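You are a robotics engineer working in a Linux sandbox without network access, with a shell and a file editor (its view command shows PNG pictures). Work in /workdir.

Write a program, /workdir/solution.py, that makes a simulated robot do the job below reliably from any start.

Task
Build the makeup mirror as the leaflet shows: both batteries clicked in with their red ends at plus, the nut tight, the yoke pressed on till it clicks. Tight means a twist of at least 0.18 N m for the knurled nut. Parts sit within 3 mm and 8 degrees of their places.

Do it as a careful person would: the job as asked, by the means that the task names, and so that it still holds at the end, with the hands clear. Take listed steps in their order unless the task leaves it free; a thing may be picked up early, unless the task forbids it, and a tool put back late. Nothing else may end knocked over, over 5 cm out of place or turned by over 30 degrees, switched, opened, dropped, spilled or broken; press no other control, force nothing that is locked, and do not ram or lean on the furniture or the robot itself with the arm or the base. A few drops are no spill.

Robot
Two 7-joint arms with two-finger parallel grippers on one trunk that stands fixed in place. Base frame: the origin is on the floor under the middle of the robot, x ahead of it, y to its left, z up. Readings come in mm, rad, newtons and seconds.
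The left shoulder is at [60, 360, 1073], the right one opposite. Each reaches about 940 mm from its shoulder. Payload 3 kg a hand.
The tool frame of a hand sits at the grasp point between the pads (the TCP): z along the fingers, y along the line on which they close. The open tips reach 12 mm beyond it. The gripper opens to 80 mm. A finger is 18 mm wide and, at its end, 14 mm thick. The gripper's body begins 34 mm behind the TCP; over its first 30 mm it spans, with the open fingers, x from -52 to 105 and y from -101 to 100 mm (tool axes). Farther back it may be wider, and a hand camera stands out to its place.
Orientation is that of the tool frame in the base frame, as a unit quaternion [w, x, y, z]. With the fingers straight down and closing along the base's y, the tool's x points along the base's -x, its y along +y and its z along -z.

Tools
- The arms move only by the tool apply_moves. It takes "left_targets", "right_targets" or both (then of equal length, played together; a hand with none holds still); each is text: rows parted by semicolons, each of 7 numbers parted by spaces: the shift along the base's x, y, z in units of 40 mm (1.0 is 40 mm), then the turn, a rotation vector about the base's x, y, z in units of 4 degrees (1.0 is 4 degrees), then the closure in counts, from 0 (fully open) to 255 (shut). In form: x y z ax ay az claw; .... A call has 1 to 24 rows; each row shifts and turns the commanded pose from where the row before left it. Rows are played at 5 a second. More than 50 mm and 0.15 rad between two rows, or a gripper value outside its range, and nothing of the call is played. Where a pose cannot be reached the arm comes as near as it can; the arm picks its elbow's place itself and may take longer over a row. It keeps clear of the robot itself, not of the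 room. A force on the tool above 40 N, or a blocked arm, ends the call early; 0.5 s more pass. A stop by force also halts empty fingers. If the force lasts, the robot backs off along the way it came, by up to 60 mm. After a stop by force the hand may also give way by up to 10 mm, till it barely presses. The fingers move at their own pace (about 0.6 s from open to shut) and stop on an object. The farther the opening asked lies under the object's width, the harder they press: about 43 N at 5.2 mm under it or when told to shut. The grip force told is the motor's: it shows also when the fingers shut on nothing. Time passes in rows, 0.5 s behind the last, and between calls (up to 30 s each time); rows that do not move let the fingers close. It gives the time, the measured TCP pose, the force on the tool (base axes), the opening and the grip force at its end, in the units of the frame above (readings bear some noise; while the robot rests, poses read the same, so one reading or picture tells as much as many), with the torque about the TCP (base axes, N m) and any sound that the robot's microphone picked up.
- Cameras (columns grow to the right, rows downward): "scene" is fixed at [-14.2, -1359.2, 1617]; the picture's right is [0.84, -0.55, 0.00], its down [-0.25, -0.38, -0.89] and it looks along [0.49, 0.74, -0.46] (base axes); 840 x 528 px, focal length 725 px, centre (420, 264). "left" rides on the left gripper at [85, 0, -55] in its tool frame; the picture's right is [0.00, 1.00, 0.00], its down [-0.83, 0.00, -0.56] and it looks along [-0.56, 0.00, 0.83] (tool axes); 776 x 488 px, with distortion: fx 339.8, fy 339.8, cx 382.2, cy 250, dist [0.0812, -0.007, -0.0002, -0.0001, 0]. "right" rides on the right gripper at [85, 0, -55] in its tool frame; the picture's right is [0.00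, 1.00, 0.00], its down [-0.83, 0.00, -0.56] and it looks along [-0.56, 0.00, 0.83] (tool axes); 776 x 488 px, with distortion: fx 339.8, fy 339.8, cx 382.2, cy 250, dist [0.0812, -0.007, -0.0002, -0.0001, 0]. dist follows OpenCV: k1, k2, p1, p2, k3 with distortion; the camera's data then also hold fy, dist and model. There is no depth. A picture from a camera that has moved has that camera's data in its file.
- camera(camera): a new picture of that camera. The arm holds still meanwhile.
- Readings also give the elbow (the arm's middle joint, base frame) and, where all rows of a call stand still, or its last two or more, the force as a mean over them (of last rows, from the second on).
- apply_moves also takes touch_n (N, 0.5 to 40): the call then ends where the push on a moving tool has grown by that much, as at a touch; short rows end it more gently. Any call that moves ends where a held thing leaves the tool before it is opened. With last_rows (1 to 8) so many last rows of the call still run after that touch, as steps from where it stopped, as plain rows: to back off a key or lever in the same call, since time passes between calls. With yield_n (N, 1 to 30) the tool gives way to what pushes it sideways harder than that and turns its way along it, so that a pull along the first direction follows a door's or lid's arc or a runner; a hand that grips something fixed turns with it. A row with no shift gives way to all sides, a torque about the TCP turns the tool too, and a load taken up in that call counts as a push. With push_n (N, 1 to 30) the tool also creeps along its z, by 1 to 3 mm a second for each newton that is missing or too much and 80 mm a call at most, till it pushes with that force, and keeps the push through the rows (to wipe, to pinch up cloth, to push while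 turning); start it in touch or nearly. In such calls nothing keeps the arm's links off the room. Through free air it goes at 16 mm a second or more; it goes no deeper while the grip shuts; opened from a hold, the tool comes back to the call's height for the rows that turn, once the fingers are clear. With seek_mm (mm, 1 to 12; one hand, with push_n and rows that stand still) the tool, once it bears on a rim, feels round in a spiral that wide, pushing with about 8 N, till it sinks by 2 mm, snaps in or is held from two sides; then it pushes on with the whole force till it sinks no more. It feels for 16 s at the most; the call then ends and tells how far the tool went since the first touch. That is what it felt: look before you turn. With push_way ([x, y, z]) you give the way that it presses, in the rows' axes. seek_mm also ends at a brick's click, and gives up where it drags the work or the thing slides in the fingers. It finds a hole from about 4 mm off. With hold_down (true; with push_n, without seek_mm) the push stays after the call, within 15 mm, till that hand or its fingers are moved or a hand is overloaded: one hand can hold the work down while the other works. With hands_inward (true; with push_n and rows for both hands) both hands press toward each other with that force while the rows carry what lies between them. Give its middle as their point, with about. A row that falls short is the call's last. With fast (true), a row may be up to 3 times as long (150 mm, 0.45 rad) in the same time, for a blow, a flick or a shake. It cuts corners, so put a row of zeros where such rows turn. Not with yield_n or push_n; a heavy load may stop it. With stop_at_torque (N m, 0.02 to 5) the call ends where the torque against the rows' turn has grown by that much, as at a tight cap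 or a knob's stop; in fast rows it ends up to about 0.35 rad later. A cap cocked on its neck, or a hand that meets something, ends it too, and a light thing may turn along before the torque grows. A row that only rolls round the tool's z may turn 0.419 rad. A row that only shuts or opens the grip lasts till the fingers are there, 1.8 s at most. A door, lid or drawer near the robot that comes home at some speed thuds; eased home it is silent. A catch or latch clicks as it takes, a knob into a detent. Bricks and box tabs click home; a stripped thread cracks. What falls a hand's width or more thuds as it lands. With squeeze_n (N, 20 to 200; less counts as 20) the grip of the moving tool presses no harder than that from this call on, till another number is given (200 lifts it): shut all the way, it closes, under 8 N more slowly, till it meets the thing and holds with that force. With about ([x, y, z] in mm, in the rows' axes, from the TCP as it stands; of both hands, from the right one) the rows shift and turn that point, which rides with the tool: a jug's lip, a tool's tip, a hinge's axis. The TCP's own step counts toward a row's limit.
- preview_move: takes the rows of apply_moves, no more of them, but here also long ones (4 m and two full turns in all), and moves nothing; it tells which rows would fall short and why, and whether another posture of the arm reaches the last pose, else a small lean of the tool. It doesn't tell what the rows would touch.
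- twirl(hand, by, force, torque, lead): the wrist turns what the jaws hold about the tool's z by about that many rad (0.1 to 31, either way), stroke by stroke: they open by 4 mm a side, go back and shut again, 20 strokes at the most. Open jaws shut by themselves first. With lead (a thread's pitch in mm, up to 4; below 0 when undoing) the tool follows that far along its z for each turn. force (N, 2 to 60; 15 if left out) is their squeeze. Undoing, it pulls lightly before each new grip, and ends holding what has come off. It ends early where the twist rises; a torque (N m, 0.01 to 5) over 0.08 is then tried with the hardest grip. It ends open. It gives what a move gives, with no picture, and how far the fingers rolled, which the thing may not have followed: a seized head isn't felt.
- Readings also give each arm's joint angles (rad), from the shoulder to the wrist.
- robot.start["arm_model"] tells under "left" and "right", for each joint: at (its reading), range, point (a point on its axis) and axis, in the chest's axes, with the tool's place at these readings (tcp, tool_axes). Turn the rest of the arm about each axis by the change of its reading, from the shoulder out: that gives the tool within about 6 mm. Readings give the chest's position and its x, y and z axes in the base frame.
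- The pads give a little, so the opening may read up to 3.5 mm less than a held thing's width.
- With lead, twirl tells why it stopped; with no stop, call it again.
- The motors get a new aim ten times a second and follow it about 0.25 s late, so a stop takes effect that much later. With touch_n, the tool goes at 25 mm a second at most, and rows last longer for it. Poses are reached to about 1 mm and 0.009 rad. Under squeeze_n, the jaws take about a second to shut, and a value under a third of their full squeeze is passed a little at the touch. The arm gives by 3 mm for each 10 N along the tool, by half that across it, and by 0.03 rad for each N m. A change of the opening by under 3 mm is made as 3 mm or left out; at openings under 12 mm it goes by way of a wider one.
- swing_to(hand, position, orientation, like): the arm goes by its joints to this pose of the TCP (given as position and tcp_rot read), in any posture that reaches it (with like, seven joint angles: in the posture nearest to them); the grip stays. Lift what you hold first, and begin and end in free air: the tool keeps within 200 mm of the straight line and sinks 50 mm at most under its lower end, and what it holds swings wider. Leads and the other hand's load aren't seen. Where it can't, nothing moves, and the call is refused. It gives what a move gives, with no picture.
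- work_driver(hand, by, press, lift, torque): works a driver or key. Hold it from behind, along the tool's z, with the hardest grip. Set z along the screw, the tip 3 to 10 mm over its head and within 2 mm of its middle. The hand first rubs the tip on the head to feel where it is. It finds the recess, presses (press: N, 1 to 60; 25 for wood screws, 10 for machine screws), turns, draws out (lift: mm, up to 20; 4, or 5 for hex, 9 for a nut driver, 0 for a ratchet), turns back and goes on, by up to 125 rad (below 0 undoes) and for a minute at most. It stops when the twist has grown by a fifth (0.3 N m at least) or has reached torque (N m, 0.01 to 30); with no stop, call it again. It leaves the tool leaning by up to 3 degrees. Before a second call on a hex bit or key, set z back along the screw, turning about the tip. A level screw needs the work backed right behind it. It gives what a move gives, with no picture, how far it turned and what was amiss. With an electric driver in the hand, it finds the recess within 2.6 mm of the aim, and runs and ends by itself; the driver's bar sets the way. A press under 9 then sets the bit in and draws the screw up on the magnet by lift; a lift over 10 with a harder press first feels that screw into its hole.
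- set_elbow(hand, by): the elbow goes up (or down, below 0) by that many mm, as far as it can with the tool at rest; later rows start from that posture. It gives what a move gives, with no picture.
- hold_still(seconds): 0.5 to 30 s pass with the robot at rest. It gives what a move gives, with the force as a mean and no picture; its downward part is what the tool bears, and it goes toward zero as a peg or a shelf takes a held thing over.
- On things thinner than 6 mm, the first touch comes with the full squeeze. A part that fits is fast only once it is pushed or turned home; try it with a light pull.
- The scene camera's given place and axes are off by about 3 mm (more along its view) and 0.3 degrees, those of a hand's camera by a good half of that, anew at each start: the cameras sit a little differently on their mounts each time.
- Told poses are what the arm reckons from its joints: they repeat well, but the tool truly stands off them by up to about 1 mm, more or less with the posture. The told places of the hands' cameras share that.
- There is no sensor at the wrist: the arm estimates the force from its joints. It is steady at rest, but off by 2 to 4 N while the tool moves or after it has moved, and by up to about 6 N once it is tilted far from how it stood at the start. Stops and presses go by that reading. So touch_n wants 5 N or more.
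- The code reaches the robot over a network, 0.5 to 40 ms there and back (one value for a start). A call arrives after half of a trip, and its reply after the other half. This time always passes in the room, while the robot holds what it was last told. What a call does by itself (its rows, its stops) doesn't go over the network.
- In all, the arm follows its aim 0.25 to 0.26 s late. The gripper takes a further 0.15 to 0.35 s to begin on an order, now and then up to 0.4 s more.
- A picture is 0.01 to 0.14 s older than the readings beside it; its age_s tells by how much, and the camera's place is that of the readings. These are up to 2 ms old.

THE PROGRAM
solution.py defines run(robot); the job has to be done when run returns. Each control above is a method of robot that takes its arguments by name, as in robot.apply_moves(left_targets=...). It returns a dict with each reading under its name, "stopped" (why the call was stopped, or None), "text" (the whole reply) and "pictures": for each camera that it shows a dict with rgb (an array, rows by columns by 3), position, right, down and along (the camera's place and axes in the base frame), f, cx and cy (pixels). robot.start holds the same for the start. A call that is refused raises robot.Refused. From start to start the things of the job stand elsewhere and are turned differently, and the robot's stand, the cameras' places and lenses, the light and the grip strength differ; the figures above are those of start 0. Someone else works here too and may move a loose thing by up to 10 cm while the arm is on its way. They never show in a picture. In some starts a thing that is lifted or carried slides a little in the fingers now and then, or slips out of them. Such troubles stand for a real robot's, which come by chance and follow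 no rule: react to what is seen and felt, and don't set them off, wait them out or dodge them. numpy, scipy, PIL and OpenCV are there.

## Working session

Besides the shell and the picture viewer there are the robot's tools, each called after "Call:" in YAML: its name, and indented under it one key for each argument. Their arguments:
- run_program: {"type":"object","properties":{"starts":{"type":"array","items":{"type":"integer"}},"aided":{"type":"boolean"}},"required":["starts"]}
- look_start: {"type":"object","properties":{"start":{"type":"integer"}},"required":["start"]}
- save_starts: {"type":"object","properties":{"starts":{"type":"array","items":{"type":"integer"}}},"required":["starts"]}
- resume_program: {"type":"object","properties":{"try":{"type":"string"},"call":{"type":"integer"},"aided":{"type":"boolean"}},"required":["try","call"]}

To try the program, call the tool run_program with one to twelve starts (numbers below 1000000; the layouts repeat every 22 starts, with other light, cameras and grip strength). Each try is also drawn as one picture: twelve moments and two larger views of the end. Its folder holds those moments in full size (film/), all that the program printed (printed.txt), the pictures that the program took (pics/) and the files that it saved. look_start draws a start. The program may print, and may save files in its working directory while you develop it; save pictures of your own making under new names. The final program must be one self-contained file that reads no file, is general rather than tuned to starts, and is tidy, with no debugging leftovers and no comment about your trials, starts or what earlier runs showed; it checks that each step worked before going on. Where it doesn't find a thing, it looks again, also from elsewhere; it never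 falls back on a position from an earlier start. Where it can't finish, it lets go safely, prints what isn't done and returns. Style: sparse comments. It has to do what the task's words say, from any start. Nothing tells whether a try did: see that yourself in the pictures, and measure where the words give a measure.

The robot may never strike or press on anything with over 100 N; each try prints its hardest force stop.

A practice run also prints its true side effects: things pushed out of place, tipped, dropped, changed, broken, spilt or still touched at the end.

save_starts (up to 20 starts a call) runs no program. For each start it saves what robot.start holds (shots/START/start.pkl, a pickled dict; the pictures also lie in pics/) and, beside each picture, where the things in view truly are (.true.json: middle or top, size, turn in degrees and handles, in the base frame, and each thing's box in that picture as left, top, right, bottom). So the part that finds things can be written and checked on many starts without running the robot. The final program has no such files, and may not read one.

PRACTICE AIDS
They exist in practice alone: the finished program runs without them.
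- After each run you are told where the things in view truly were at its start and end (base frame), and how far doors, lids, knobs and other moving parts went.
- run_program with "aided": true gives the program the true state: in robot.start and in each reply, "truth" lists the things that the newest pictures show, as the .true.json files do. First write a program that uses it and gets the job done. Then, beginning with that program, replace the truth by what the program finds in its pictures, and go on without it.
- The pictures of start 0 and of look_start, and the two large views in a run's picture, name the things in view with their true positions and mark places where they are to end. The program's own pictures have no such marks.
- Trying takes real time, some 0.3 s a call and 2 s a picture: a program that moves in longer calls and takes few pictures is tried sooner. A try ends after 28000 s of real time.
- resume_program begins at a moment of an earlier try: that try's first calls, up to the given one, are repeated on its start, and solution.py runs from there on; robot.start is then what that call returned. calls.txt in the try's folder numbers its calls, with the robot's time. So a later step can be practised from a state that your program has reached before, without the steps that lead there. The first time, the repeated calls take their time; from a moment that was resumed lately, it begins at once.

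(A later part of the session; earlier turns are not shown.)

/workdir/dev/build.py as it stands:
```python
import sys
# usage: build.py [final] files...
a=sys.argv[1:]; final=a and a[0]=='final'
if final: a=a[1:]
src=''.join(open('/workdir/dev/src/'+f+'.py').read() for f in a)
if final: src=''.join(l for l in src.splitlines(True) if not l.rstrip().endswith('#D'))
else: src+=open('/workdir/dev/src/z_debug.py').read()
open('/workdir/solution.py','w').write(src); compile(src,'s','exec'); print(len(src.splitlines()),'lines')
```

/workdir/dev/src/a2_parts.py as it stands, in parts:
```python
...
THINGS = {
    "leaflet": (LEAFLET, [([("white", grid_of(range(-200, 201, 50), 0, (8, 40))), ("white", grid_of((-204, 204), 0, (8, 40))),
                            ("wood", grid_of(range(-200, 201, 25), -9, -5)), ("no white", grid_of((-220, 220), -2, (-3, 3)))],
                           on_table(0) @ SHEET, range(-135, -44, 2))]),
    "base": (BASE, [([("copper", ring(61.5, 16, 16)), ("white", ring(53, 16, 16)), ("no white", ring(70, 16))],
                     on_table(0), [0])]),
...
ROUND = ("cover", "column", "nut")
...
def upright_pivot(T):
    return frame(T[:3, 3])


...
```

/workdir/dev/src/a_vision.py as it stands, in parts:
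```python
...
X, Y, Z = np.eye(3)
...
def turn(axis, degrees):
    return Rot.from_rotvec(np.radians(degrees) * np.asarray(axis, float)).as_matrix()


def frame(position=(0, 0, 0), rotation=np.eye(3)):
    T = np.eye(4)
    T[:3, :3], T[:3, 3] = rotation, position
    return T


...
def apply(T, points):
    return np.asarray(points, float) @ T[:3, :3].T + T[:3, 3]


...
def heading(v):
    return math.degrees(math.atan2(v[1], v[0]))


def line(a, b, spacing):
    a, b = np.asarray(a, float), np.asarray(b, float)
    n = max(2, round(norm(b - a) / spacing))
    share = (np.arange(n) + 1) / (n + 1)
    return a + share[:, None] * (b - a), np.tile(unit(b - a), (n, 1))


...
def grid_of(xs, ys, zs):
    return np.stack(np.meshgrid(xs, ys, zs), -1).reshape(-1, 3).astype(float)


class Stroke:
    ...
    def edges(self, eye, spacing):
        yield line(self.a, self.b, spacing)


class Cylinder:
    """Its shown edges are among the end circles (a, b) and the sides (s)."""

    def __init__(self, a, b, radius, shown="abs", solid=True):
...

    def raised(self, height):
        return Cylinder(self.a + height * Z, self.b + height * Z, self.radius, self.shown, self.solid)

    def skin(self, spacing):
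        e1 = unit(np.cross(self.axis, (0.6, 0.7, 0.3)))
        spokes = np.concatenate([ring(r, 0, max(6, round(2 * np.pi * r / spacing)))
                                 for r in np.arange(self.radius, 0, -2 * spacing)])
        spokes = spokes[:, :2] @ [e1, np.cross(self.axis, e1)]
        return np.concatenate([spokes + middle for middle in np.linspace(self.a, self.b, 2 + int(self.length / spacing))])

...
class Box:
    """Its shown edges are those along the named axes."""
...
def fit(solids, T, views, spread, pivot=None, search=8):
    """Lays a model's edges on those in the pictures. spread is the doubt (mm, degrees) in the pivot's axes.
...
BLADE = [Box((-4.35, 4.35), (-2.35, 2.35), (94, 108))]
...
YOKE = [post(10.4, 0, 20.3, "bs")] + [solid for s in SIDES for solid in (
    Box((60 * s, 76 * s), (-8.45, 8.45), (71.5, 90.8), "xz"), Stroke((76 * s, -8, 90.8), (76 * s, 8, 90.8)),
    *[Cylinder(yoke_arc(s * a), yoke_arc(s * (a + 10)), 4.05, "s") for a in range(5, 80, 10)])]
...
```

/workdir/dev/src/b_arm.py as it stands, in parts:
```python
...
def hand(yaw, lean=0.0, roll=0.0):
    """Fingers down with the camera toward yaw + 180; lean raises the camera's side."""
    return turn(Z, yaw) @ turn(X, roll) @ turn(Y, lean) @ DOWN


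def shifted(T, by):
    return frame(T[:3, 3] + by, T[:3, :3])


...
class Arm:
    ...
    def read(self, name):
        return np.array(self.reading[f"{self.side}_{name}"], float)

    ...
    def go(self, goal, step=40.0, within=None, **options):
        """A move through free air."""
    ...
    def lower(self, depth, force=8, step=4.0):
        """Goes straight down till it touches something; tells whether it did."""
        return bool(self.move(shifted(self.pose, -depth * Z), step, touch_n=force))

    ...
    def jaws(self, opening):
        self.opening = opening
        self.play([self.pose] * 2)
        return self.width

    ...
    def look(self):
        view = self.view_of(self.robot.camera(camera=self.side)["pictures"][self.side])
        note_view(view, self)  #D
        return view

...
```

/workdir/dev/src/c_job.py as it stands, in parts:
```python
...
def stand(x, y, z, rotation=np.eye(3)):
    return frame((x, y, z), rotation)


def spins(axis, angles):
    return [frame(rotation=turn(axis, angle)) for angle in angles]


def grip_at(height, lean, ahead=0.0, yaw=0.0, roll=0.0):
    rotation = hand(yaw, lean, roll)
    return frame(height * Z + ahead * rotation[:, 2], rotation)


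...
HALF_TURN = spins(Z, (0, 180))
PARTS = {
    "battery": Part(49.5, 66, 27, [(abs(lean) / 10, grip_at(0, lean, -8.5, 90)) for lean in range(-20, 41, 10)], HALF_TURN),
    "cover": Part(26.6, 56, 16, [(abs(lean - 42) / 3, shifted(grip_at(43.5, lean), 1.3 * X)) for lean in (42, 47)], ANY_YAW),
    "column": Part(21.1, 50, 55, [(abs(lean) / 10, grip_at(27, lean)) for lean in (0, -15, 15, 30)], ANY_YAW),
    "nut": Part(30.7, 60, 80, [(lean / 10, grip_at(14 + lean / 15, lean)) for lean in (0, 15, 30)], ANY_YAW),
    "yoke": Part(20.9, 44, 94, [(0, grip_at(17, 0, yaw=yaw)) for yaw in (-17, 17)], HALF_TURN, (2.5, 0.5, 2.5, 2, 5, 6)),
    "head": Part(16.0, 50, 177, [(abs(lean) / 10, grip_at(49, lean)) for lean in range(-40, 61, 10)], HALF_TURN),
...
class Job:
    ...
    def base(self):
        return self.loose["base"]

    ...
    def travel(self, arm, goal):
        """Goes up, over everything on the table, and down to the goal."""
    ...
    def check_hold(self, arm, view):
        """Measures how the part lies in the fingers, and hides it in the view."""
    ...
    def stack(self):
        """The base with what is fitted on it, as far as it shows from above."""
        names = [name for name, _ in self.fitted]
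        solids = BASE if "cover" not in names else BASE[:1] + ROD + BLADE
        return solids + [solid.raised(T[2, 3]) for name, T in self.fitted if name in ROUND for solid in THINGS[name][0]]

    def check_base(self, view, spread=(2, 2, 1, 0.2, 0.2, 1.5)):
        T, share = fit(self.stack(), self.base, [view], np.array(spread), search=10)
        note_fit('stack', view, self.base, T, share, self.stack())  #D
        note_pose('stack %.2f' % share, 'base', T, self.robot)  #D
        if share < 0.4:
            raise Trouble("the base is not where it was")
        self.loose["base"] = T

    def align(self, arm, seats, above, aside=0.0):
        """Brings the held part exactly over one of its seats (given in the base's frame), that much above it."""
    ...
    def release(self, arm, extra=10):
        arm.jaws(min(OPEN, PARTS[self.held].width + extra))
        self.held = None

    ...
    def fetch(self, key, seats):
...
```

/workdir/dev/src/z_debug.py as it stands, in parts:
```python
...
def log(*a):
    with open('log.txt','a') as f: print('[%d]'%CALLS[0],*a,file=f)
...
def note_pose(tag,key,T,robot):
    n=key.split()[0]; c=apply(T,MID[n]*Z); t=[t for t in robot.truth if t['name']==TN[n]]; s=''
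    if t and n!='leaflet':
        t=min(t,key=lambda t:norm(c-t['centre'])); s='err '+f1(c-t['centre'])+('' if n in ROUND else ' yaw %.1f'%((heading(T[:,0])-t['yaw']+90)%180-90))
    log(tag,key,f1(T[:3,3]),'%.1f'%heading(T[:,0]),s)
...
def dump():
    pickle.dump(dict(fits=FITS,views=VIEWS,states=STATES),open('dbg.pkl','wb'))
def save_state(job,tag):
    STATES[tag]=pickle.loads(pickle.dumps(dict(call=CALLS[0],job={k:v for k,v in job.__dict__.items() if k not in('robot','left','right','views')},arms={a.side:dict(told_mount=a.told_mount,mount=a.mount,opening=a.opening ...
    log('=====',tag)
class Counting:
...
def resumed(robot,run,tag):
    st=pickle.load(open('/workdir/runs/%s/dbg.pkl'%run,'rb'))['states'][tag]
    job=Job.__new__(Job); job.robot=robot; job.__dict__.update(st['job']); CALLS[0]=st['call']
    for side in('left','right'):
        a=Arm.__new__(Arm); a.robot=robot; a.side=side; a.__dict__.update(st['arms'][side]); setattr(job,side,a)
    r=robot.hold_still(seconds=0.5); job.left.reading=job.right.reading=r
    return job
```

```bash
cd /workdir; sed -n '/= batteries/,$p' runs/017_start3/log.txt | cut -c1-170
```

```text
[59] ===== batteries
[59] plan right cover 3.0 yaw 150 tilt 42
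[59] travel [0]
[60]   mv r t111 16 (721.7 16.2 855.0) y150 e (-0.1 0.3 0.8) 0.2 F (0.8 0.7 1.4) Tz -0.13 w80.1  
[61] look r cover (723 16 759) y-101 t0
[61] measure 0.93 cover (723.1 14.6 740.3) -0.2 err (0.0 -1.4 0.8)
[62]   mv r t113 5 (721.9 15.4 805.4) y150 e (0.1 0.2 -0.8) 0.1 F (0.0 0.4 1.8) Tz -0.02 w80.1  
[63] look r cover (723 16 759) y-101 t0
[63] measure 0.86 cover (722.9 14.8 740.1) -0.1 err (-0.1 -1.2 0.6)
[64]   mv r t114 2 (721.9 15.4 805.4) y150 e (0.0 0.0 0.0) 0.4 F (-0.4 0.8 1.7) Tz -0.07 w55.9  
[65]   mv r t116 7 (721.6 14.9 784.6) y150 e (-0.1 -0.5 0.4) 0.2 F (1.3 0.7 1.9) Tz -0.11 w55.9 touch_n=10 
[66]   mv r t117 2 (721.8 15.0 784.7) y150 e (0.2 0.1 0.1) 0.0 F (0.5 0.6 1.8) Tz -0.16 w26.9  
[67]   mv r t119 5 (721.8 15.2 815.0) y150 e (0.0 0.2 0.3) 0.0 F (-0.6 0.9 -1.5) Tz -0.35 w26.9  
[68] look r cover (723 15 790) y-101 t0
[68] hold cover 0.72 (0.9 0.0 0.1 -0.4 -0.1 -0.3)
[68] travel [0]
[69]   mv r t122 15 (572.0 -167.1 920.4) y155 e (-0.0 -0.8 -0.8) 0.3 F (-0.4 0.4 -0.2) Tz 0.04 w26.9  
[70] look r base (674 -213 794) y-100 t0|cover (573 -167 895) y-96 t0
[70] hold cover 0.73 (0.2 0.4 0.1 0.2 -0.4 0.3)
[70] stack 0.80 base (672.9 -213.7 740.9) -100.5 err (-1.3 -0.8 1.4) yaw -0.5
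[71]   mv r t125 8 (671.2 -212.3 921.6) y155 e (0.4 0.6 -0.2) 0.5 F (-0.6 1.2 -0.3) Tz -0.12 w26.9  
[72]   mv r t125 1 (670.7 -213.4 907.7) y154 e (-0.1 -0.5 0.9) 0.4 F (0.1 -0.1 0.3) Tz -0.05 w26.9  
[73]   mv r t126 1 (670.4 -212.6 896.5) y154 e (-0.4 0.3 -0.3) 0.4 F (-0.4 0.6 1.6) Tz 0.02 w26.9  
[74]   mv r t128 5 (670.9 -212.8 872.7) y155 e (0.1 0.1 -0.1) 0.4 F (-0.4 0.7 2.5) Tz 0.04 w26.9 touch_n=10 
[76]   mv r t134 27 (671.4 -212.6 800.6) y155 e (0.5 0.2 2.9) 0.6 F (2.0 -1.1 7.9) Tz 0.07 w26.9 touch_n=8 
[76] left to go -0.2
[77]   mv r t136 2 (671.4 -212.6 800.5) y155 e (0.0 0.0 -0.1) 0.1 F (0.6 -0.1 2.7) Tz 0.03 w42.8  
[78]   mv r t138 7 (671.1 -212.9 881.6) y155 e (-0.3 -0.3 -2.9) 0.0 F (0.8 -0.1 -1.7) Tz -0.15 w42.8  
[79]   mv r t140 2 (671.2 -212.8 881.7) y155 e (0.1 0.1 0.1) 0.0 F (0.8 -0.1 -1.5) Tz -0.14 w79.7  
[80] look r base (673 -213 794) y-100 t0|cover (673 -213 775) y-97 t0|battery (647 -208 767) y-101 t21|battery (700 -218 767) y-101 t41
[80] seat cover 0.92 (1.2 -0.7 -0.5 -0.7 0.4 0.0)
[80] ===== cover
[80] plan right column 1.7 yaw 105 tilt 0
[80] travel [0]
[81]   mv r t145 16 (565.1 -121.2 836.0) y105 e (-0.9 0.7 -0.5) 0.3 F (0.1 -0.3 1.0) Tz 0.10 w79.7  
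[82] look r base (673 -213 794) y-100 t0|cover (673 -213 775) y-97 t0|column (566 -121 752) y26 t0|battery (647 -208 767) y-101 t21
[82] measure 0.73 column (564.9 -121.9 739.5) 0.0 err (-1.1 -0.9 -0.0)
[83]   mv r t146 5 (565.0 -122.2 788.5) y105 e (0.1 -0.3 -0.0) 0.3 F (0.4 -0.8 1.1) Tz 0.08 w79.7  
[84] look r base (673 -213 794) y-100 t0|cover (673 -213 775) y-97 t0|column (566 -121 752) y26 t0|battery (647 -208 767) y-101 t21|battery (700 -218 767) y-101 t41
[84] measure 0.66 column (564.8 -121.7 739.6) 0.0 err (-1.2 -0.7 0.1)
[85]   mv r t148 2 (565.0 -122.2 788.5) y105 e (0.0 0.0 0.0) 0.0 F (0.5 -0.7 1.0) Tz 0.07 w49.8  
[86]   mv r t150 7 (565.1 -121.6 767.4) y105 e (0.3 0.1 0.9) 0.2 F (-0.2 -1.1 1.6) Tz 0.07 w49.8 touch_n=10 
[87]   mv r t151 2 (565.6 -122.1 767.4) y105 e (0.5 -0.5 0.0) 0.3 F (0.5 0.4 0.3) Tz 0.01 w20.7  
[88]   mv r t152 5 (564.8 -122.5 796.6) y105 e (-0.8 -0.4 -0.8) 0.0 F (0.3 1.2 -0.9) Tz -0.12 w20.7  
[89] look r base (673 -213 794) y-100 t0|cover (673 -213 775) y-97 t0|column (564 -121 782) y27 t0|battery (647 -208 767) y-101 t21|battery (700 -218 767) y-101 t41
[89] hold column 0.60 (-0.2 -0.2 -0.2 0.7 -0.8 0.0)
[89] travel [0]
[90]   mv r t156 13 (673.6 -213.3 906.0) y95 e (0.8 0.6 0.5) 0.2 F (0.3 -0.6 0.7) Tz 0.01 w20.7  
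[91] look r base (673 -213 794) y-100 t0|cover (673 -213 775) y-97 t0|column (673 -213 891) y16 t1|battery (647 -208 767) y-101 t21|battery (700 -218 767) y-101 t41
[91] hold column 0.58 (-0.3 0.0 0.2 0.1 -0.2 0.0)
[91] stack 0.77 base (671.3 -213.9 740.4) -100.6 err (-1.4 -1.0 0.9) yaw -0.6
[92]   mv r t156 1 (671.4 -215.0 905.2) y95 e (-0.5 -0.4 -0.1) 0.4 F (1.2 1.1 0.5) Tz -0.02 w20.7  
[93]   mv r t157 1 (671.9 -214.5 890.1) y95 e (-0.0 0.1 -0.2) 0.2 F (0.6 0.7 0.1) Tz -0.06 w20.7  
[94]   mv r t158 1 (672.0 -214.9 880.1) y95 e (0.1 -0.3 -0.2) 0.3 F (1.5 1.0 1.0) Tz 0.06 w20.7  
[95]   mv r t163 22 (672.8 -213.7 822.5) y95 e (0.8 1.2 2.4) 0.3 F (1.3 0.3 6.7) Tz 0.10 w20.7 touch_n=8 
[95] left to go -0.8
[96]   mv r t165 2 (672.8 -213.7 822.4) y95 e (0.0 0.0 -0.1) 0.1 F (0.2 -0.2 2.2) Tz 0.09 w36.7  
[97]   mv r t166 6 (672.2 -214.8 889.5) y95 e (-0.6 -1.1 -1.9) 0.0 F (1.6 -0.5 -1.4) Tz -0.21 w36.7  
[98]   mv r t168 2 (672.2 -214.6 889.6) y95 e (0.0 0.2 0.1) 0.0 F (1.6 -0.5 -1.4) Tz -0.20 w79.9  
[99] look r base (673 -213 794) y-100 t0|cover (673 -213 775) y-97 t0|column (673 -213 807) y17 t0|battery (647 -208 767) y-101 t21|battery (700 -218 767) y-101 t41
[99] seat column 0.81 (-0.5 0.2 -0.7 1.0 -1.7 0.0)
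[99] ===== column
[99] plan right nut 0.6 yaw 120 tilt 0
[99] travel [0]
[100]   mv r t173 18 (589.2 171.4 824.3) y120 e (-0.7 -0.1 0.2) 0.4 F (0.5 0.6 1.1) Tz -0.05 w79.9  
[101] look r nut (590 173 746) y-120 t0
[101] measure 0.91 nut (588.5 171.2 740.3) -0.0 err (-1.5 -1.8 0.3)
[102]   mv r t174 5 (589.3 170.8 775.6) y120 e (0.8 -0.4 -0.5) 0.3 F (1.4 -0.4 2.4) Tz -0.01 w79.9  
[103] look r nut (590 173 746) y-120 t0
[103] measure 0.87 nut (588.5 171.4 740.0) -0.0 err (-1.5 -1.6 0.0)
[104]   mv r t176 2 (589.2 170.9 775.7) y120 e (-0.1 0.1 0.1) 0.0 F (1.5 -0.3 2.3) Tz -0.02 w59.8  
[105]   mv r t178 7 (588.2 171.6 754.2) y120 e (-0.3 0.2 0.1) 0.4 F (0.7 0.4 2.8) Tz 0.01 w59.8 touch_n=10 
[106]   mv r t179 2 (588.2 171.6 754.2) y120 e (0.0 0.0 0.0) 0.1 F (0.7 0.4 2.8) Tz 0.00 w31.3  
[107]   mv r t180 5 (588.5 171.6 784.4) y120 e (0.3 0.0 0.2) 0.4 F (0.7 0.7 -1.0) Tz -0.23 w31.3  
[108] look r nut (588 172 777) y-120 t1
[108] hold nut 0.86 (-0.1 0.1 -0.1 -0.3 0.0 0.0)
[108] travel [0]
[109]   mv r t185 19 (671.7 -214.5 891.8) y94 e (-0.1 -0.5 0.3) 0.2 F (0.3 -0.7 1.0) Tz 0.10 w31.3  
[110] look r base (673 -213 794) y-100 t0|cover (673 -213 775) y-97 t0|column (673 -213 807) y17 t0|battery (647 -208 767) y-101 t21|battery (700 -218 767) y-101 t41|nut 
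[110] hold nut 0.87 (-0.0 0.0 -0.0 0.1 0.1 0.0)
[110] stack 0.78 base (671.3 -213.8 740.5) -100.3 err (-1.3 -1.1 1.0) yaw -0.3
[111]   mv r t186 1 (671.3 -214.3 891.6) y94 e (-0.7 -0.1 0.0) 0.3 F (0.9 -1.0 1.0) Tz 0.09 w31.3  
[112]   mv r t187 1 (672.3 -213.9 876.3) y95 e (0.3 0.3 -0.3) 0.5 F (0.2 0.6 1.0) Tz 0.06 w31.3  
[113]   mv r t187 1 (672.3 -213.7 866.7) y94 e (0.3 0.5 0.1) 0.5 F (1.2 0.7 0.8) Tz 0.09 w31.3  
[114]   mv r t190 11 (673.3 -213.9 844.2) y94 e (1.0 -0.2 2.5) 0.2 F (1.6 1.1 2.0) Tz 0.16 w31.3 touch_n=8 ['stopped in row 11 (right hand): the force on the tool changed
[114] left to go -0.4
[115]   mv r t191 2 (672.6 -214.6 844.3) y94 e (-0.7 -0.7 0.1) 0.0 F (1.5 1.0 1.4) Tz 0.11 w47.3  
[116]   mv r t192 4 (672.5 -214.9 878.6) y94 e (-0.1 -0.3 0.3) 0.0 F (0.9 1.0 -2.7) Tz -0.16 w47.3  
[117]   mv r t194 2 (672.1 -214.6 878.2) y94 e (-0.4 0.3 -0.4) 0.0 F (0.5 0.0 -1.3) Tz -0.04 w80.1  
[118] look r base (673 -213 794) y-100 t0|cover (672 -213 775) y-96 t0|column (673 -214 807) y18 t0|battery (647 -209 767) y-101 t21|battery (700 -218 767) y-101 t41|nut 
[118] seat nut 0.81 (-0.4 -0.2 -0.4 0.3 -0.2 0.0)
[118] ===== nut
[119]   mv r t198 16 (672.0 -213.6 877.8) y-158 e (-0.1 1.0 -0.4) 0.3 F (0.4 0.6 0.7) Tz -0.02 w42.0  
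[120]   mv r t199 1 (671.6 -214.6 844.4) y-158 e (0.3 -0.8 0.4) 0.2 F (0.0 -0.1 0.4) Tz -0.02 w42.0  
[121]   mv r t200 2 (671.3 -213.8 844.5) y-158 e (-0.3 0.8 0.1) 0.0 F (1.2 0.2 1.3) Tz -0.02 w30.8  
[123]   mv r t210 35 (669.6 -214.6 843.1) y-77 e (-1.7 -0.8 -0.0) 0.5 F (-3.9 -0.6 1.4) Tz 0.02 w30.4 stop_at_torque=0.25 
[123] turned 279.5719768511766
[124]   mv r t212 2 (669.6 -214.6 843.0) y-77 e (0.0 0.0 -0.1) 0.1 F (0.8 0.0 1.4) Tz -0.02 w42.3  
[126]   mv r t220 37 (671.5 -214.7 844.5) y-158 e (1.9 -0.1 1.5) 0.5 F (0.6 0.6 0.1) Tz -0.03 w42.3  
[127]   mv r t221 1 (671.5 -213.4 842.6) y-158 e (0.2 0.4 -0.0) 0.4 F (1.0 0.1 1.3) Tz 0.04 w42.3  
[128]   mv r t223 2 (670.8 -212.1 842.3) y-158 e (-0.7 1.3 -0.3) 0.2 F (-0.6 1.9 1.7) Tz 0.01 w31.1  
[130]   mv r t231 35 (671.5 -215.4 841.1) y-78 e (0.7 -3.3 0.2) 0.2 F (3.3 -1.1 0.3) Tz -0.08 w31.1 stop_at_torque=0.25 
[130] turned 559.7654302103392
[131]   mv r t232 2 (671.5 -213.5 842.5) y-78 e (0.0 1.9 1.4) 0.2 F (1.1 0.3 -0.6) Tz -0.20 w42.2  
[133]   mv r t241 38 (670.9 -213.4 842.6) y-158 e (-0.6 0.1 0.1) 0.5 F (2.1 -0.6 0.6) Tz -0.01 w42.2  
[134]   mv r t242 1 (671.7 -214.0 841.8) y-157 e (0.4 -0.2 0.5) 0.5 F (0.6 0.3 0.0) Tz 0.02 w42.2  
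[135]   mv r t243 2 (672.2 -215.1 841.8) y-157 e (0.5 -1.1 0.0) 0.1 F (1.7 -2.1 0.9) Tz 0.03 w30.9  
[137]   mv r t251 35 (671.2 -214.3 840.4) y-78 e (-1.0 0.8 -0.0) 0.5 F (-2.1 -2.1 0.1) Tz 0.03 w30.9 stop_at_torque=0.25 
[137] turned 840.1573557219687
[138]   mv r t252 2 (671.8 -213.6 841.6) y-77 e (0.6 0.7 1.2) 0.3 F (-0.2 0.0 -0.2) Tz -0.06 w42.0  
[140]   mv r t261 37 (671.8 -214.1 841.7) y-157 e (0.0 -0.5 0.1) 0.5 F (1.8 -0.9 0.2) Tz -0.02 w42.0  
[141]   mv r t261 1 (671.2 -213.7 839.4) y-158 e (-0.1 0.1 -0.5) 0.3 F (1.2 0.7 0.5) Tz 0.06 w42.0  
[142]   mv r t263 2 (671.5 -214.2 839.9) y-158 e (0.3 -0.5 0.5) 0.4 F (3.4 -0.2 0.4) Tz 0.02 w30.4  
[144]   mv r t272 35 (671.4 -213.4 838.3) y-78 e (-0.1 0.8 -0.2) 0.3 F (4.3 3.0 -0.3) Tz 0.05 w30.4 stop_at_torque=0.25 
[144] turned 1120.3761238221505
[145]   mv r t273 2 (671.4 -213.5 839.4) y-78 e (0.0 -0.1 1.1) 0.0 F (0.1 -0.3 -0.4) Tz -0.04 w42.3  
[147]   mv r t282 38 (671.1 -213.6 839.0) y-157 e (-0.3 -0.1 -0.4) 0.6 F (1.5 -0.5 -0.5) Tz -0.03 w42.3  
[148]   mv r t282 1 (671.1 -213.8 839.3) y-158 e (-0.2 0.0 0.7) 0.4 F (1.4 0.1 0.0) Tz 0.00 w42.3  
[149]   mv r t283 2 (671.3 -214.1 839.4) y-158 e (0.2 -0.3 0.1) 0.0 F (1.2 -0.6 0.1) Tz -0.01 w31.1  
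[151]   mv r t293 35 (671.7 -214.1 837.9) y-78 e (0.4 0.0 -0.1) 0.3 F (1.3 1.0 1.0) Tz 0.04 w31.1 stop_at_torque=0.25 
[151] turned 1400.618334068909
[152]   mv r t295 2 (671.7 -214.1 838.7) y-78 e (0.0 0.0 0.8) 0.0 F (0.8 0.8 -0.6) Tz 0.07 w42.2  
[154]   mv r t304 38 (671.6 -214.4 839.3) y-157 e (-0.1 -0.3 0.6) 0.2 F (0.5 0.7 -0.6) Tz -0.01 w42.2  
[155]   mv r t305 1 (671.0 -213.7 837.0) y-158 e (-0.3 0.1 -0.2) 0.0 F (0.5 -0.8 0.5) Tz 0.08 w42.2  
[156]   mv r t306 2 (671.2 -214.0 837.0) y-158 e (0.2 -0.3 0.0) 0.2 F (2.3 -1.0 0.6) Tz 0.04 w30.9  
[158]   mv r t315 35 (671.9 -214.4 835.7) y-78 e (0.7 -0.4 0.1) 0.7 F (0.8 -3.3 0.2) Tz 0.04 w30.9 stop_at_torque=0.25 
[158] turned 1680.9729807489744
[159]   mv r t316 2 (671.0 -213.0 837.0) y-77 e (-0.9 1.4 1.3) 0.5 F (0.9 -0.1 -0.1) Tz -0.03 w41.8  
[161]   mv r t325 37 (671.6 -213.7 836.6) y-158 e (0.6 -0.7 -0.4) 0.4 F (1.4 1.0 -0.2) Tz 0.00 w41.8  
[162]   mv r t326 1 (671.2 -212.9 836.6) y-158 e (-0.1 0.9 0.8) 0.2 F (1.1 0.2 0.4) Tz 0.00 w41.8  
[163]   mv r t326 1 (671.6 -214.7 835.5) y-158 e (0.3 -0.9 -0.3) 0.2 F (0.7 0.4 0.8) Tz 0.03 w41.8  
[164]   mv r t328 2 (670.7 -214.3 835.4) y-158 e (-0.9 0.4 -0.1) 0.1 F (1.5 0.8 0.8) Tz -0.03 w30.4  
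[166]   mv r t338 35 (669.9 -215.2 834.2) y-78 e (-0.8 -0.9 0.2) 0.5 F (-2.7 -0.3 0.7) Tz -0.12 w30.4 stop_at_torque=0.25 
[166] turned 1961.3679527581653
[167]   mv r t339 2 (670.8 -214.7 835.4) y-77 e (0.9 0.5 1.2) 0.5 F (-0.5 0.8 -0.3) Tz -0.19 w42.3  
[169]   mv r t347 37 (670.8 -214.8 835.4) y-157 e (0.0 -0.1 0.0) 0.2 F (1.9 -0.1 0.0) Tz 0.02 w42.3  
[170]   mv r t348 1 (671.7 -213.7 834.3) y-158 e (0.4 0.1 -0.2) 0.3 F (0.8 0.7 0.2) Tz 0.07 w42.3  
[171]   mv r t349 2 (671.6 -213.6 834.3) y-158 e (-0.1 0.1 0.0) 0.0 F (0.8 0.7 0.3) Tz 0.08 w31.1  
[173]   mv r t359 35 (671.6 -213.3 833.3) y-77 e (0.0 0.3 0.4) 0.2 F (2.4 1.4 -0.3) Tz 0.08 w30.4 stop_at_torque=0.25 
[173] turned 2241.1497524986753
[174]   mv r t361 2 (671.4 -213.4 834.4) y-77 e (-0.2 -0.1 1.1) 0.1 F (1.3 -0.2 0.3) Tz -0.01 w42.3  
[176]   mv r t369 37 (671.4 -213.2 834.8) y-157 e (0.0 0.2 0.4) 0.5 F (1.7 0.2 0.4) Tz -0.09 w42.3  
[177]   mv r t370 1 (670.8 -213.9 833.4) y-158 e (-0.5 -0.1 -0.6) 0.4 F (1.5 1.7 0.6) Tz -0.06 w42.3  
[178]   mv r t372 2 (671.2 -214.6 833.4) y-158 e (0.4 -0.7 0.0) 0.2 F (-2.0 -0.8 1.3) Tz -0.18 w30.9  
[179]   mv r t373 35 (671.4 -214.0 833.3) y-175 e (0.2 0.6 1.3) 97.1 F (0.3 -0.4 1.6) Tz -0.24 w30.4 stop_at_torque=0.25 ['stopped in row 3 (right hand): the torque grew 
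[179] turned 2258.233754129706
[180]   mv r t374 2 (671.4 -214.0 833.3) y-175 e (0.0 0.0 0.0) 0.5 F (0.7 -0.1 0.3) Tz -0.03 w42.3  
[180] ===== screwed
[181]   mv r t376 4 (670.9 -213.6 883.8) y-175 e (-0.5 0.4 0.5) 0.0 F (1.1 0.5 -1.2) Tz -0.22 w42.3  
[182]   mv r t377 2 (670.9 -213.5 883.7) y-175 e (0.0 0.1 -0.1) 0.0 F (1.1 0.5 -1.2) Tz -0.22 w80.1  
[183] look r base (670 -214 794) y-164 t0|cover (670 -213 775) y-161 t0|column (670 -213 807) y-46 t0|battery (663 -188 767) y-165 t21|battery (678 -240 767) y-165 t41|nu
[183] stack 0.72 base (669.3 -214.9 740.1) -100.3 err (-0.3 -1.3 0.6) yaw 63.7
[183] ===== end
```

```bash
cd /workdir; ls runs/017_start3/pics | tail -5; cat dev/mont.py; cat dev/geo.py | head -40; grep -n "def overlay" -A22 dev/refine.py
```

```text
133_right.png
141_right.json
141_right.png
218_right.json
218_right.png
import sys,glob,os
from PIL import Image,ImageDraw
def mont(files,out,cols=2,scale=1.0,rot=False,crop=None):
    ims=[]
    for f in files:
        im=Image.open(f).convert('RGB')
        if crop: im=im.crop(crop)
        if rot: im=im.rotate(180)
        if scale!=1: im=im.resize((int(im.width*scale),int(im.height*scale)),Image.LANCZOS)
        ImageDraw.Draw(im).text((3,3),os.path.basename(f),fill=(255,255,0))
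        ims.append(im)
    w=max(i.width for i in ims);h=max(i.height for i in ims)
    W=Image.new('RGB',(w*cols,h*((len(ims)+cols-1)//cols)))
    for k,i in enumerate(ims): W.paste(i,((k%cols)*w,(k//cols)*h))
    W.save(out)
if __name__=='__main__':
    import argparse
    a=argparse.ArgumentParser();a.add_argument('f',nargs='+');a.add_argument('-c',type=int,default=2);a.add_argument('-s',type=float,default=1);a.add_argument('-r',action='store_true');a.add_argument('-o',default='/tmp/a.png');a.add_argument('-k',default=None)
    a=a.parse_args(); mont(a.f,a.o,a.c,a.s,a.r,tuple(map(int,a.k.split(','))) if a.k else None)
import numpy as np, cv2, json, glob
from PIL import Image, ImageDraw
def load(f):
    d=json.load(open(f[:-4]+'.json')); d['rgb']=np.array(Image.open(f).convert('RGB'))
    for k in('position','right','down','along'): d[k]=np.array(d[k])
    return d
def proj(c,P):
    P=np.asarray(P,float)-c['position']
    z=P@c['along']; x=P@c['right']/z; y=P@c['down']/z
    if 'dist' in c:
        k1,k2,p1,p2,k3=c['dist']; r=x*x+y*y; g=1+r*(k1+r*(k2+r*k3))
        x,y=x*g+2*p1*x*y+p2*(r+2*x*x),y*g+p1*(r+2*y*y)+2*p2*x*y
    return np.stack([c['f']*x+c['cx'],c.get('fy',c['f'])*y+c['cy']],-1)
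def ortho(c,o,ex,ey,half,res,off=0.0):
    hx,hy=(half,half) if np.isscalar(half) else half
    u=np.arange(-hx,hx+1e-6,res); v=np.arange(-hy,hy+1e-6,res)
    P=np.array(o,float)+u[None,:,None]*np.array(ex)-v[:,None,None]*np.array(ey)
    q=(proj(c,P)+off).astype(np.float32)
    return cv2.remap(c['rgb'],q[...,0],q[...,1],cv2.INTER_CUBIC)
def grid(im,half,res,step=10,label=''):
    hx,hy=(half,half) if np.isscalar(half) else half
    im=Image.fromarray(im).convert('RGB'); d=ImageDraw.Draw(im,'RGBA')
    for k in range(-int(hx//step),int(hx//step)+1):
        x=(k*step+hx)/res; d.line([(x,0),(x,im.height)],fill=(0,255,255,70)); d.text((x+1,0),str(k*step),fill=(255,255,0))
    for k in range(-int(hy//step),int(hy//step)+1):
        y=(hy-k*step)/res; d.line([(0,y),(im.width,y)],fill=(0,255,255,70)); d.text((0,y+1),str(k*step),fill=(255,255,0))
    d.text((30,14),label,fill=(255,0,255))
    return np.array(im)
def axes(yaw):
    a=np.radians(yaw); return np.array([np.cos(a),np.sin(a),0]),np.array([-np.sin(a),np.cos(a),0]),np.array([0,0,1.])
def save(ims,cols,f='/tmp/a.png'):
    w=max(i.shape[1] for i in ims);h=max(i.shape[0] for i in ims)
    W=np.zeros((h*((len(ims)+cols-1)//cols),w*cols,3),np.uint8)
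    for k,i in enumerate(ims): W[(k//cols)*h:(k//cols)*h+i.shape[0],(k%cols)*w:(k%cols)*w+i.shape[1]]=i
    Image.fromarray(W).save(f)
42:def overlay(v,items,size=500,pad=1.2,rot=True,dots=True):
43-    Q=[]
44-    for solids,T in items:
45-        eye=apply(inv(T),v.eye); W=apply(T,outline(solids,eye,norm(eye)/90)[0]); Q.append(v.project(W[v.sees(W)]))
46-    q=np.concatenate(Q)
47-    if len(q)==0: return np.zeros((size,size,3),np.uint8)
48-    m=(q.min(0)+q.max(0))/2; k=size/(max((q.max(0)-q.min(0)).max(),30)*pad)*(-1 if rot else 1)
49-    M=np.array([[k,0,size/2-k*m[0]],[0,k,size/2-k*m[1]]])
50-    im=cv2.warpAffine(v.picture['rgb'],M,(size,size),flags=cv2.INTER_CUBIC)
51-    if dots:
52-      for p in q@M[:,:2].T+M[:,2]: cv2.circle(im,(int(round(p[0]*8)),int(round(p[1]*8))),8,(0,255,0),-1,cv2.LINE_AA,3)
53-    return im
```

View /workdir/runs/017_start3/pics/218_right.png

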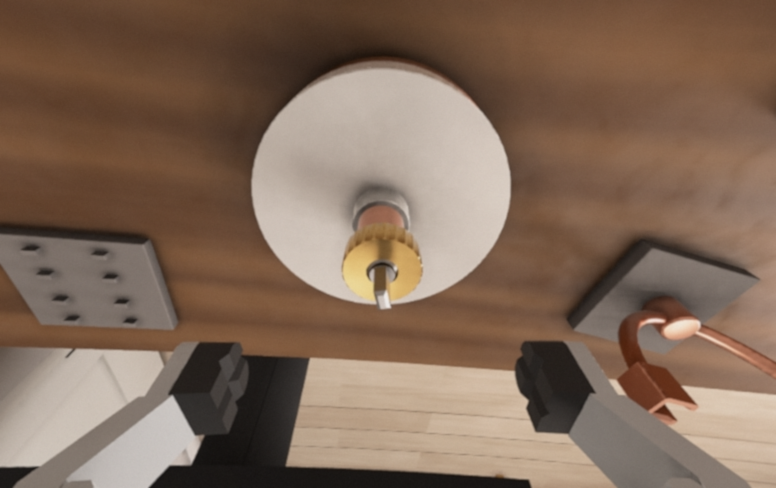

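```bash
cd /workdir; tail -2 runs/017_start3/calls.txt | cut -c1-150; python3 - <<'EOF'
p='dev/src/c_job.py'; s=open(p).read()
s=s.replace("grip_at(17, 0, yaw=yaw)) for yaw in (-17, 17)]","grip_at(17, 0, yaw=yaw)) for yaw in (-23, 23)]")
s+='''
    def read_blade(self):
        """Finds which way the blade on the rod is turned, from close by."""
        arm, views = self.right, []
        top, radial = apply(self.base, 108 * Z), heading(self.base[:3, 3] - arm.shoulder)
        for yaw in (0, 70):
            self.travel(arm, shifted(stand(*top, hand(radial + yaw)), -hand(radial + yaw) @ (50, 0, 6)))
            views.append(arm.look())
            self.check_base(views[-1])
        fits = [fit(BLADE, self.base @ spin, views, np.array([1, 1, 1, 0.1, 0.1, 8]), upright_pivot(self.base @ frame(100 * Z)), 4)
                for spin in spins(Z, range(-90, 90, 12))]
        log(' '.join('%.0f:%.2f' % (heading(T[:, 0]), share) for T, share in fits))  #D
        T, share = max(fits, key=lambda pair: pair[1])
        self.loose["base"] = frame(self.base[:3, 3], turn(Z, heading(T[:, 0])))
        note_pose('blade %.2f' % share, 'base', self.base, self.robot)  #D

    def put_yoke(self):
        arm = self.right
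        seats = [shifted(spin, PARTS["yoke"].seat * Z) for spin in HALF_TURN]
        self.fetch("yoke", seats)
        seat, pose = self.align(arm, seats, 19)
        arm.lower(22, 8, 2)
        log('left to go %.1f' % (arm.pose[2, 3] - pose[2, 3]))  #D
        arm.look()
        arm.lower(15, 25, 1)
        log('left to go %.1f' % (arm.pose[2, 3] - pose[2, 3]))  #D
        self.check_hold(arm, arm.look())
        return seat, pose
'''
open(p,'w').write(s)
EOF
cat > dev/src/x2.py <<'EOF'

def run(robot):
    robot=Counting(robot); job=resumed(robot,'017_start3','end')
    try:
        job.read_blade(); save_state(job,'blade')
        job.put_yoke(); save_state(job,'yoke')
    except Exception: log(traceback.format_exc()); print(traceback.format_exc()[-600:])
    dump()
EOF
python3 dev/build.py a_vision a2_parts b_arm c_job x2
```

```text
182 377.1 s apply_moves
183 377.1 s camera
1087 lines
```

Call:
resume_program:
  try: "017_start3"
  call: 183
  aided: true

```text
start 3: the program ran to its end; ended at 416 s after 25 calls; force stops 1, the hardest at 40 N; side effects: lm yoke is still touched; picture: runs/018_start3/film.png
truly, at the start (base frame, mm): mirror base middle [674.0, -212.0, 794.0], turned -101.0 degrees; battery cover middle [723.0, 16.0, 759.0], turned -101.0 degrees; column middle [566.0, -121.0, 752.0], turned 26.0 degrees; mirror head middle [774.0, -492.0, 813.0], turned -81.0 degrees; battery middle [552.0, -18.0, 755.0], turned -90.0 degrees; battery middle [596.0, -18.0, 755.0], turned 90.0 degrees; knurled nut middle [590.0, 173.0, 746.0], turned -120.0 degrees; yoke middle [596.0, -417.0, 797.0], turned -103.0 degrees; yoke rest middle [596.0, -417.0, 752.0], turned -103.0 degrees; mirror rest middle [774.0, -492.0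, 779.0], turned -81.0 degrees; battery rest middle [574.0, -18.0, 746.0], turned -90.0 degrees
truly, at the end (base frame, mm): mirror base middle [670.0, -214.0, 794.0], turned -164.0 degrees; battery cover middle [670.0, -213.0, 775.0], turned -161.0 degrees; column middle [670.0, -213.0, 807.0], turned -46.0 degrees; mirror head middle [774.0, -492.0, 813.0], turned -81.0 degrees; battery middle [663.0, -188.0, 767.0], turned -165.0 degrees; battery middle [678.0, -240.0, 767.0], turned -165.0 degrees; knurled nut middle [670.0, -214.0, 826.0], turned 140.0 degrees; yoke middle [670.0, -214.0, 880.0], turned -165.0 degrees; yoke rest middle [594.0, -417.0, 752.0], turned -97.0 degrees; battery rest middle [574.0, -19.0, 746.0], turned -90.0 degrees; mirror rest middle [774.0, -492.0, 779.0], turned -81.0 degrees
```

```bash
cd /workdir; cat > dev/lg <<'EOF'
#!/bin/bash
# lg RUN [from-pattern] : compact log
d=$(ls -d /workdir/runs/$1*|head -1)
sed -n "/${2:-.}/,\$p" $d/log.txt | sed -E "s/ \(right hand\)| \(left hand\)//; s/the force on the tool changed by as much as was asked.*/touch/; s/(look .).*(\|[^|]*)$/\1 ..\2/; s/push_way=\[0, 0, -1\]//" | cut -c1-${3:-170}
EOF
chmod +x dev/lg; ls runs | tail -2; cut -c1-260 runs/018*/log.txt
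```

```text
017_start3
018_start3
[184] travel [0]
[186]   mv r t385 29 (719.6 -205.0 853.3) y13 e (0.9 -0.9 -0.8) 0.1 F (0.5 0.2 1.0) Tz 0.13 w80.1  
[187] look r base (670 -214 794) y-164 t0|cover (670 -213 775) y-161 t0|column (670 -213 807) y-46 t0|battery (663 -188 767) y-165 t21|battery (678 -240 767) y-165 t41|nut (670 -214 826) y140 t0
[187] stack 0.65 base (669.5 -213.3 739.9) -100.3 err (-0.6 0.3 0.4) yaw 63.7
[187] travel [0]
[188]   mv r t389 19 (675.4 -166.0 854.5) y83 e (-0.5 0.0 0.4) 0.3 F (0.7 1.1 2.2) Tz 0.07 w80.1  
[189] look r base (670 -214 794) y-164 t0|cover (670 -213 775) y-161 t0|column (670 -213 807) y-46 t0|battery (663 -188 767) y-165 t21|battery (678 -240 767) y-165 t41|nut (670 -214 826) y140 t0
[189] stack 0.63 base (668.7 -213.5 740.3) -100.3 err (-1.1 -0.1 0.8) yaw 63.7
[189] -175:0.29 -165:0.53 -164:0.54 -164:0.55 -146:0.27 -145:0.27 -116:0.15 -111:0.16 -97:0.16 -80:0.14 -69:0.14 -53:0.19 -41:0.18 -39:0.19 -25:0.15
[189] blade 0.55 base (668.7 -213.5 740.3) -164.0 err (-1.3 0.5 0.8) yaw -0.0
[189] ===== blade
[189] plan right yoke 4.5 yaw 100 tilt 0
[189] travel [0]
[190]   mv r t394 17 (596.6 -417.5 838.0) y100 e (0.4 -0.5 -1.1) 0.2 F (0.7 0.2 1.6) Tz 0.09 w80.1  
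[191] look r yoke (596 -417 797) y-103 t0
[191] measure 0.60 yoke (595.2 -417.8 752.0) 77.1 err (-0.8 -0.8 0.5) yaw 0.1
[192]   mv r t395 5 (595.5 -417.2 792.1) y100 e (0.3 0.6 1.0) 0.4 F (1.5 0.2 1.5) Tz 0.14 w80.1  
[193]   mv r t396 1 (594.9 -418.0 791.2) y101 e (-0.3 -0.2 0.1) 0.6 F (0.7 0.3 1.7) Tz 0.06 w80.1  
[194] look r yoke (596 -417 797) y-103 t0
[194] measure 0.51 yoke (594.8 -417.5 751.5) 77.2 err (-1.5 -0.4 -0.0) yaw 0.2
[195]   mv r t398 2 (594.8 -418.3 791.1) y101 e (-0.1 -0.3 -0.1) 0.0 F (1.2 1.1 1.7) Tz 0.06 w44.0  
[196]   mv r t400 7 (594.6 -417.3 768.8) y100 e (-0.1 0.1 -0.3) 0.3 F (1.9 -0.4 1.5) Tz 0.06 w44.0 touch_n=10 
[197]   mv r t401 2 (594.6 -417.2 768.9) y100 e (0.0 0.1 0.1) 0.1 F (0.5 -0.3 1.5) Tz 0.01 w20.9  
[198]   mv r t402 5 (594.4 -417.5 798.9) y100 e (-0.2 -0.3 0.0) 0.1 F (1.4 1.3 -2.3) Tz -0.04 w20.9  
[199] look r yoke (594 -417 828) y-92 t0
[199] hold yoke 0.32 (0.2 -0.1 -0.4 -1.0 -1.2 -11.4)
[199] travel [0]
[200]   mv r t406 16 (669.3 -213.3 895.7) y39 e (0.5 0.0 0.1) 0.4 F (0.7 0.4 -0.2) Tz 0.03 w20.9  
[201] look r base (670 -214 794) y-164 t0|cover (670 -213 775) y-161 t0|column (670 -213 807) y-46 t0|battery (663 -188 767) y-165 t21|battery (678 -240 767) y-165 t41|nut (670 -214 826) y140 t0|yoke (670 -213 924) y-153 t1
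[201] hold yoke 0.45 (-1.1 -0.2 0.2 -2.2 0.3 -11.8)
[201] stack 0.78 base (669.6 -213.4 740.5) -163.8 err (-0.4 0.2 1.0) yaw 0.2
[202]   mv r t408 4 (668.1 -214.6 896.2) y27 e (-0.5 -0.2 0.1) 0.1 F (0.7 0.1 -1.0) Tz -0.25 w20.9  
[203]   mv r t408 1 (668.7 -214.0 881.3) y27 e (0.1 0.4 0.2) 0.1 F (0.5 0.6 1.2) Tz -0.02 w20.9  
[204]   mv r t409 1 (668.6 -214.1 871.5) y27 e (0.0 0.3 0.4) 0.1 F (1.0 1.1 0.3) Tz 0.08 w20.9  
[205]   mv r t412 13 (669.7 -214.2 852.1) y27 e (1.1 -0.1 2.6) 0.3 F (1.4 1.0 7.4) Tz 0.17 w20.9 touch_n=8 
[205] left to go 0.0
[206] look r base (670 -214 794) y-164 t0|cover (670 -213 775) y-161 t0|column (670 -213 807) y-46 t0|battery (663 -188 767) y-165 t21|battery (678 -240 767) y-165 t41|nut (670 -214 826) y140 t0|yoke (670 -214 881) y-165 t1
[207]   mv r t416 17 (669.9 -214.1 851.2) y27 e (0.2 0.1 14.1) 0.5 F (1.5 1.2 1.5) Tz 0.17 w20.7 touch_n=25 ['heard: snap', 'stopped in row 16 (right hand): the force on the tool changed by as much as was asked; the commanded pose now lies on th']
[207] left to go -0.9
[208] look r base (670 -214 794) y-164 t0|cover (670 -213 775) y-161 t0|column (670 -213 807) y-46 t0|battery (663 -188 767) y-165 t21|battery (678 -240 767) y-165 t41|nut (670 -214 826) y140 t0|yoke (670 -214 880) y-165 t0
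[208] hold yoke 0.55 (2.0 0.0 -1.6 2.0 1.5 -0.2)
[208] ===== yoke
```

```bash
cd /workdir; tail -1 runs/018_start3/calls.txt | cut -c1-150; python3 - <<'EOF'
p='dev/src/c_job.py'; s=open(p).read()
s=s.replace("grip_at(17, 0, yaw=yaw)) for yaw in (-23, 23)]","grip_at(17, 0, yaw=yaw)) for yaw in (-19, 19)]")
s=s.replace("""return solids + [solid.raised(T[2, 3]) for name, T in self.fitted if name in ROUND for solid in THINGS[name][0]]""",
"""solids = solids + [solid.raised(T[2, 3]) for name, T in self.fitted if name in ROUND for solid in THINGS[name][0]]
        return solids if "yoke" not in names else solids[:1] + solids[-7:] + [solid.raised(94) for solid in YOKE]""")
s+='''
    def put_head(self):
        arm = self.right
        seats = [shifted(spin, PARTS["head"].seat * Z) for spin in HALF_TURN]
        self.fetch("head", seats)
        seat, pose = self.align(arm, seats, 22)
        arm.look()
        arm.lower(28, 8, 2)
        log('left to go %.1f' % (arm.pose[2, 3] - pose[2, 3]))  #D
        arm.look()
        arm.lower(15, 20, 1)
        log('left to go %.1f' % (arm.pose[2, 3] - pose[2, 3]))  #D
        self.release(arm, 30)
        arm.go(shifted(arm.pose, 50 * Z))
        arm.look()
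'''
open(p,'w').write(s)
p='dev/src/a_vision.py'; s=open(p).read()
s=s.replace("""        yield line(self.a, self.b, spacing)

""","""        yield line(self.a, self.b, spacing)

    def raised(self, height):
        return Stroke(self.a + height * Z, self.b + height * Z)

""",1)
s=s.replace("""    def skin(self, spacing):
        return grid_of(*[""","""    def raised(self, height):
        return Box(*(self.limits + height * Z[:, None]), self.shown, self.solid)

    def skin(self, spacing):
        return grid_of(*[""")
open(p,'w').write(s)
EOF
cat > dev/src/x2.py <<'EOF'

def run(robot):
    robot=Counting(robot); job=resumed(robot,'018_start3','yoke'); arm=job.right
    try:
        job.release(arm,16); job.fitted.append(('yoke',stand(0,0,94)))
        arm.go(frame(arm.pose[:3,3],turn(Z,8)@arm.pose[:3,:3])); arm.go(shifted(arm.pose,110*Z),step=20); arm.jaws(80)
        job.check_base(arm.look()); save_state(job,'yoke2')
        job.put_head(); save_state(job,'head')
    except Exception: log(traceback.format_exc()); print(traceback.format_exc()[-600:])
    dump()
EOF
python3 dev/build.py a_vision a2_parts b_arm c_job x2
```

```text
208 415.7 s camera
1111 lines
```

Call:
resume_program:
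  try: "018_start3"
  call: 208
  aided: true

```text
start 3: the program ran to its end; ended at 452 s after 28 calls; force stops 0; side effects: none; picture: runs/019_start3/film.png
truly, at the start (base frame, mm): mirror base middle [674.0, -212.0, 794.0], turned -101.0 degrees; battery cover middle [723.0, 16.0, 759.0], turned -101.0 degrees; column middle [566.0, -121.0, 752.0], turned 26.0 degrees; mirror head middle [774.0, -492.0, 813.0], turned -81.0 degrees; battery middle [552.0, -18.0, 755.0], turned -90.0 degrees; battery middle [596.0, -18.0, 755.0], turned 90.0 degrees; knurled nut middle [590.0, 173.0, 746.0], turned -120.0 degrees; yoke middle [596.0, -417.0, 797.0], turned -103.0 degrees; yoke rest middle [596.0, -417.0, 752.0], turned -103.0 degrees; mirror rest middle [774.0, -492.0, 779.0], turned -81.0 degrees; battery rest middle [574.0, -18.0, 746.0], turned -90.0 degrees
truly, at the end (base frame, mm): mirror base middle [670.0, -214.0, 794.0], turned -164.0 degrees; battery cover middle [669.0, -213.0, 775.0], turned -161.0 degrees; column middle [670.0, -213.0, 807.0], turned -46.0 degrees; mirror head middle [669.0, -214.0, 919.0], turned 15.0 degrees; knurled nut middle [670.0, -214.0, 826.0], turned 140.0 degrees; yoke middle [670.0, -214.0, 880.0], turned -165.0 degrees; yoke rest middle [594.0, -417.0, 752.0], turned -97.0 degrees; battery rest middle [574.0, -19.0, 746.0], turned -90.0 degrees; mirror rest middle [773.0, -492.0, 779.0], turned -81.0 degrees
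```

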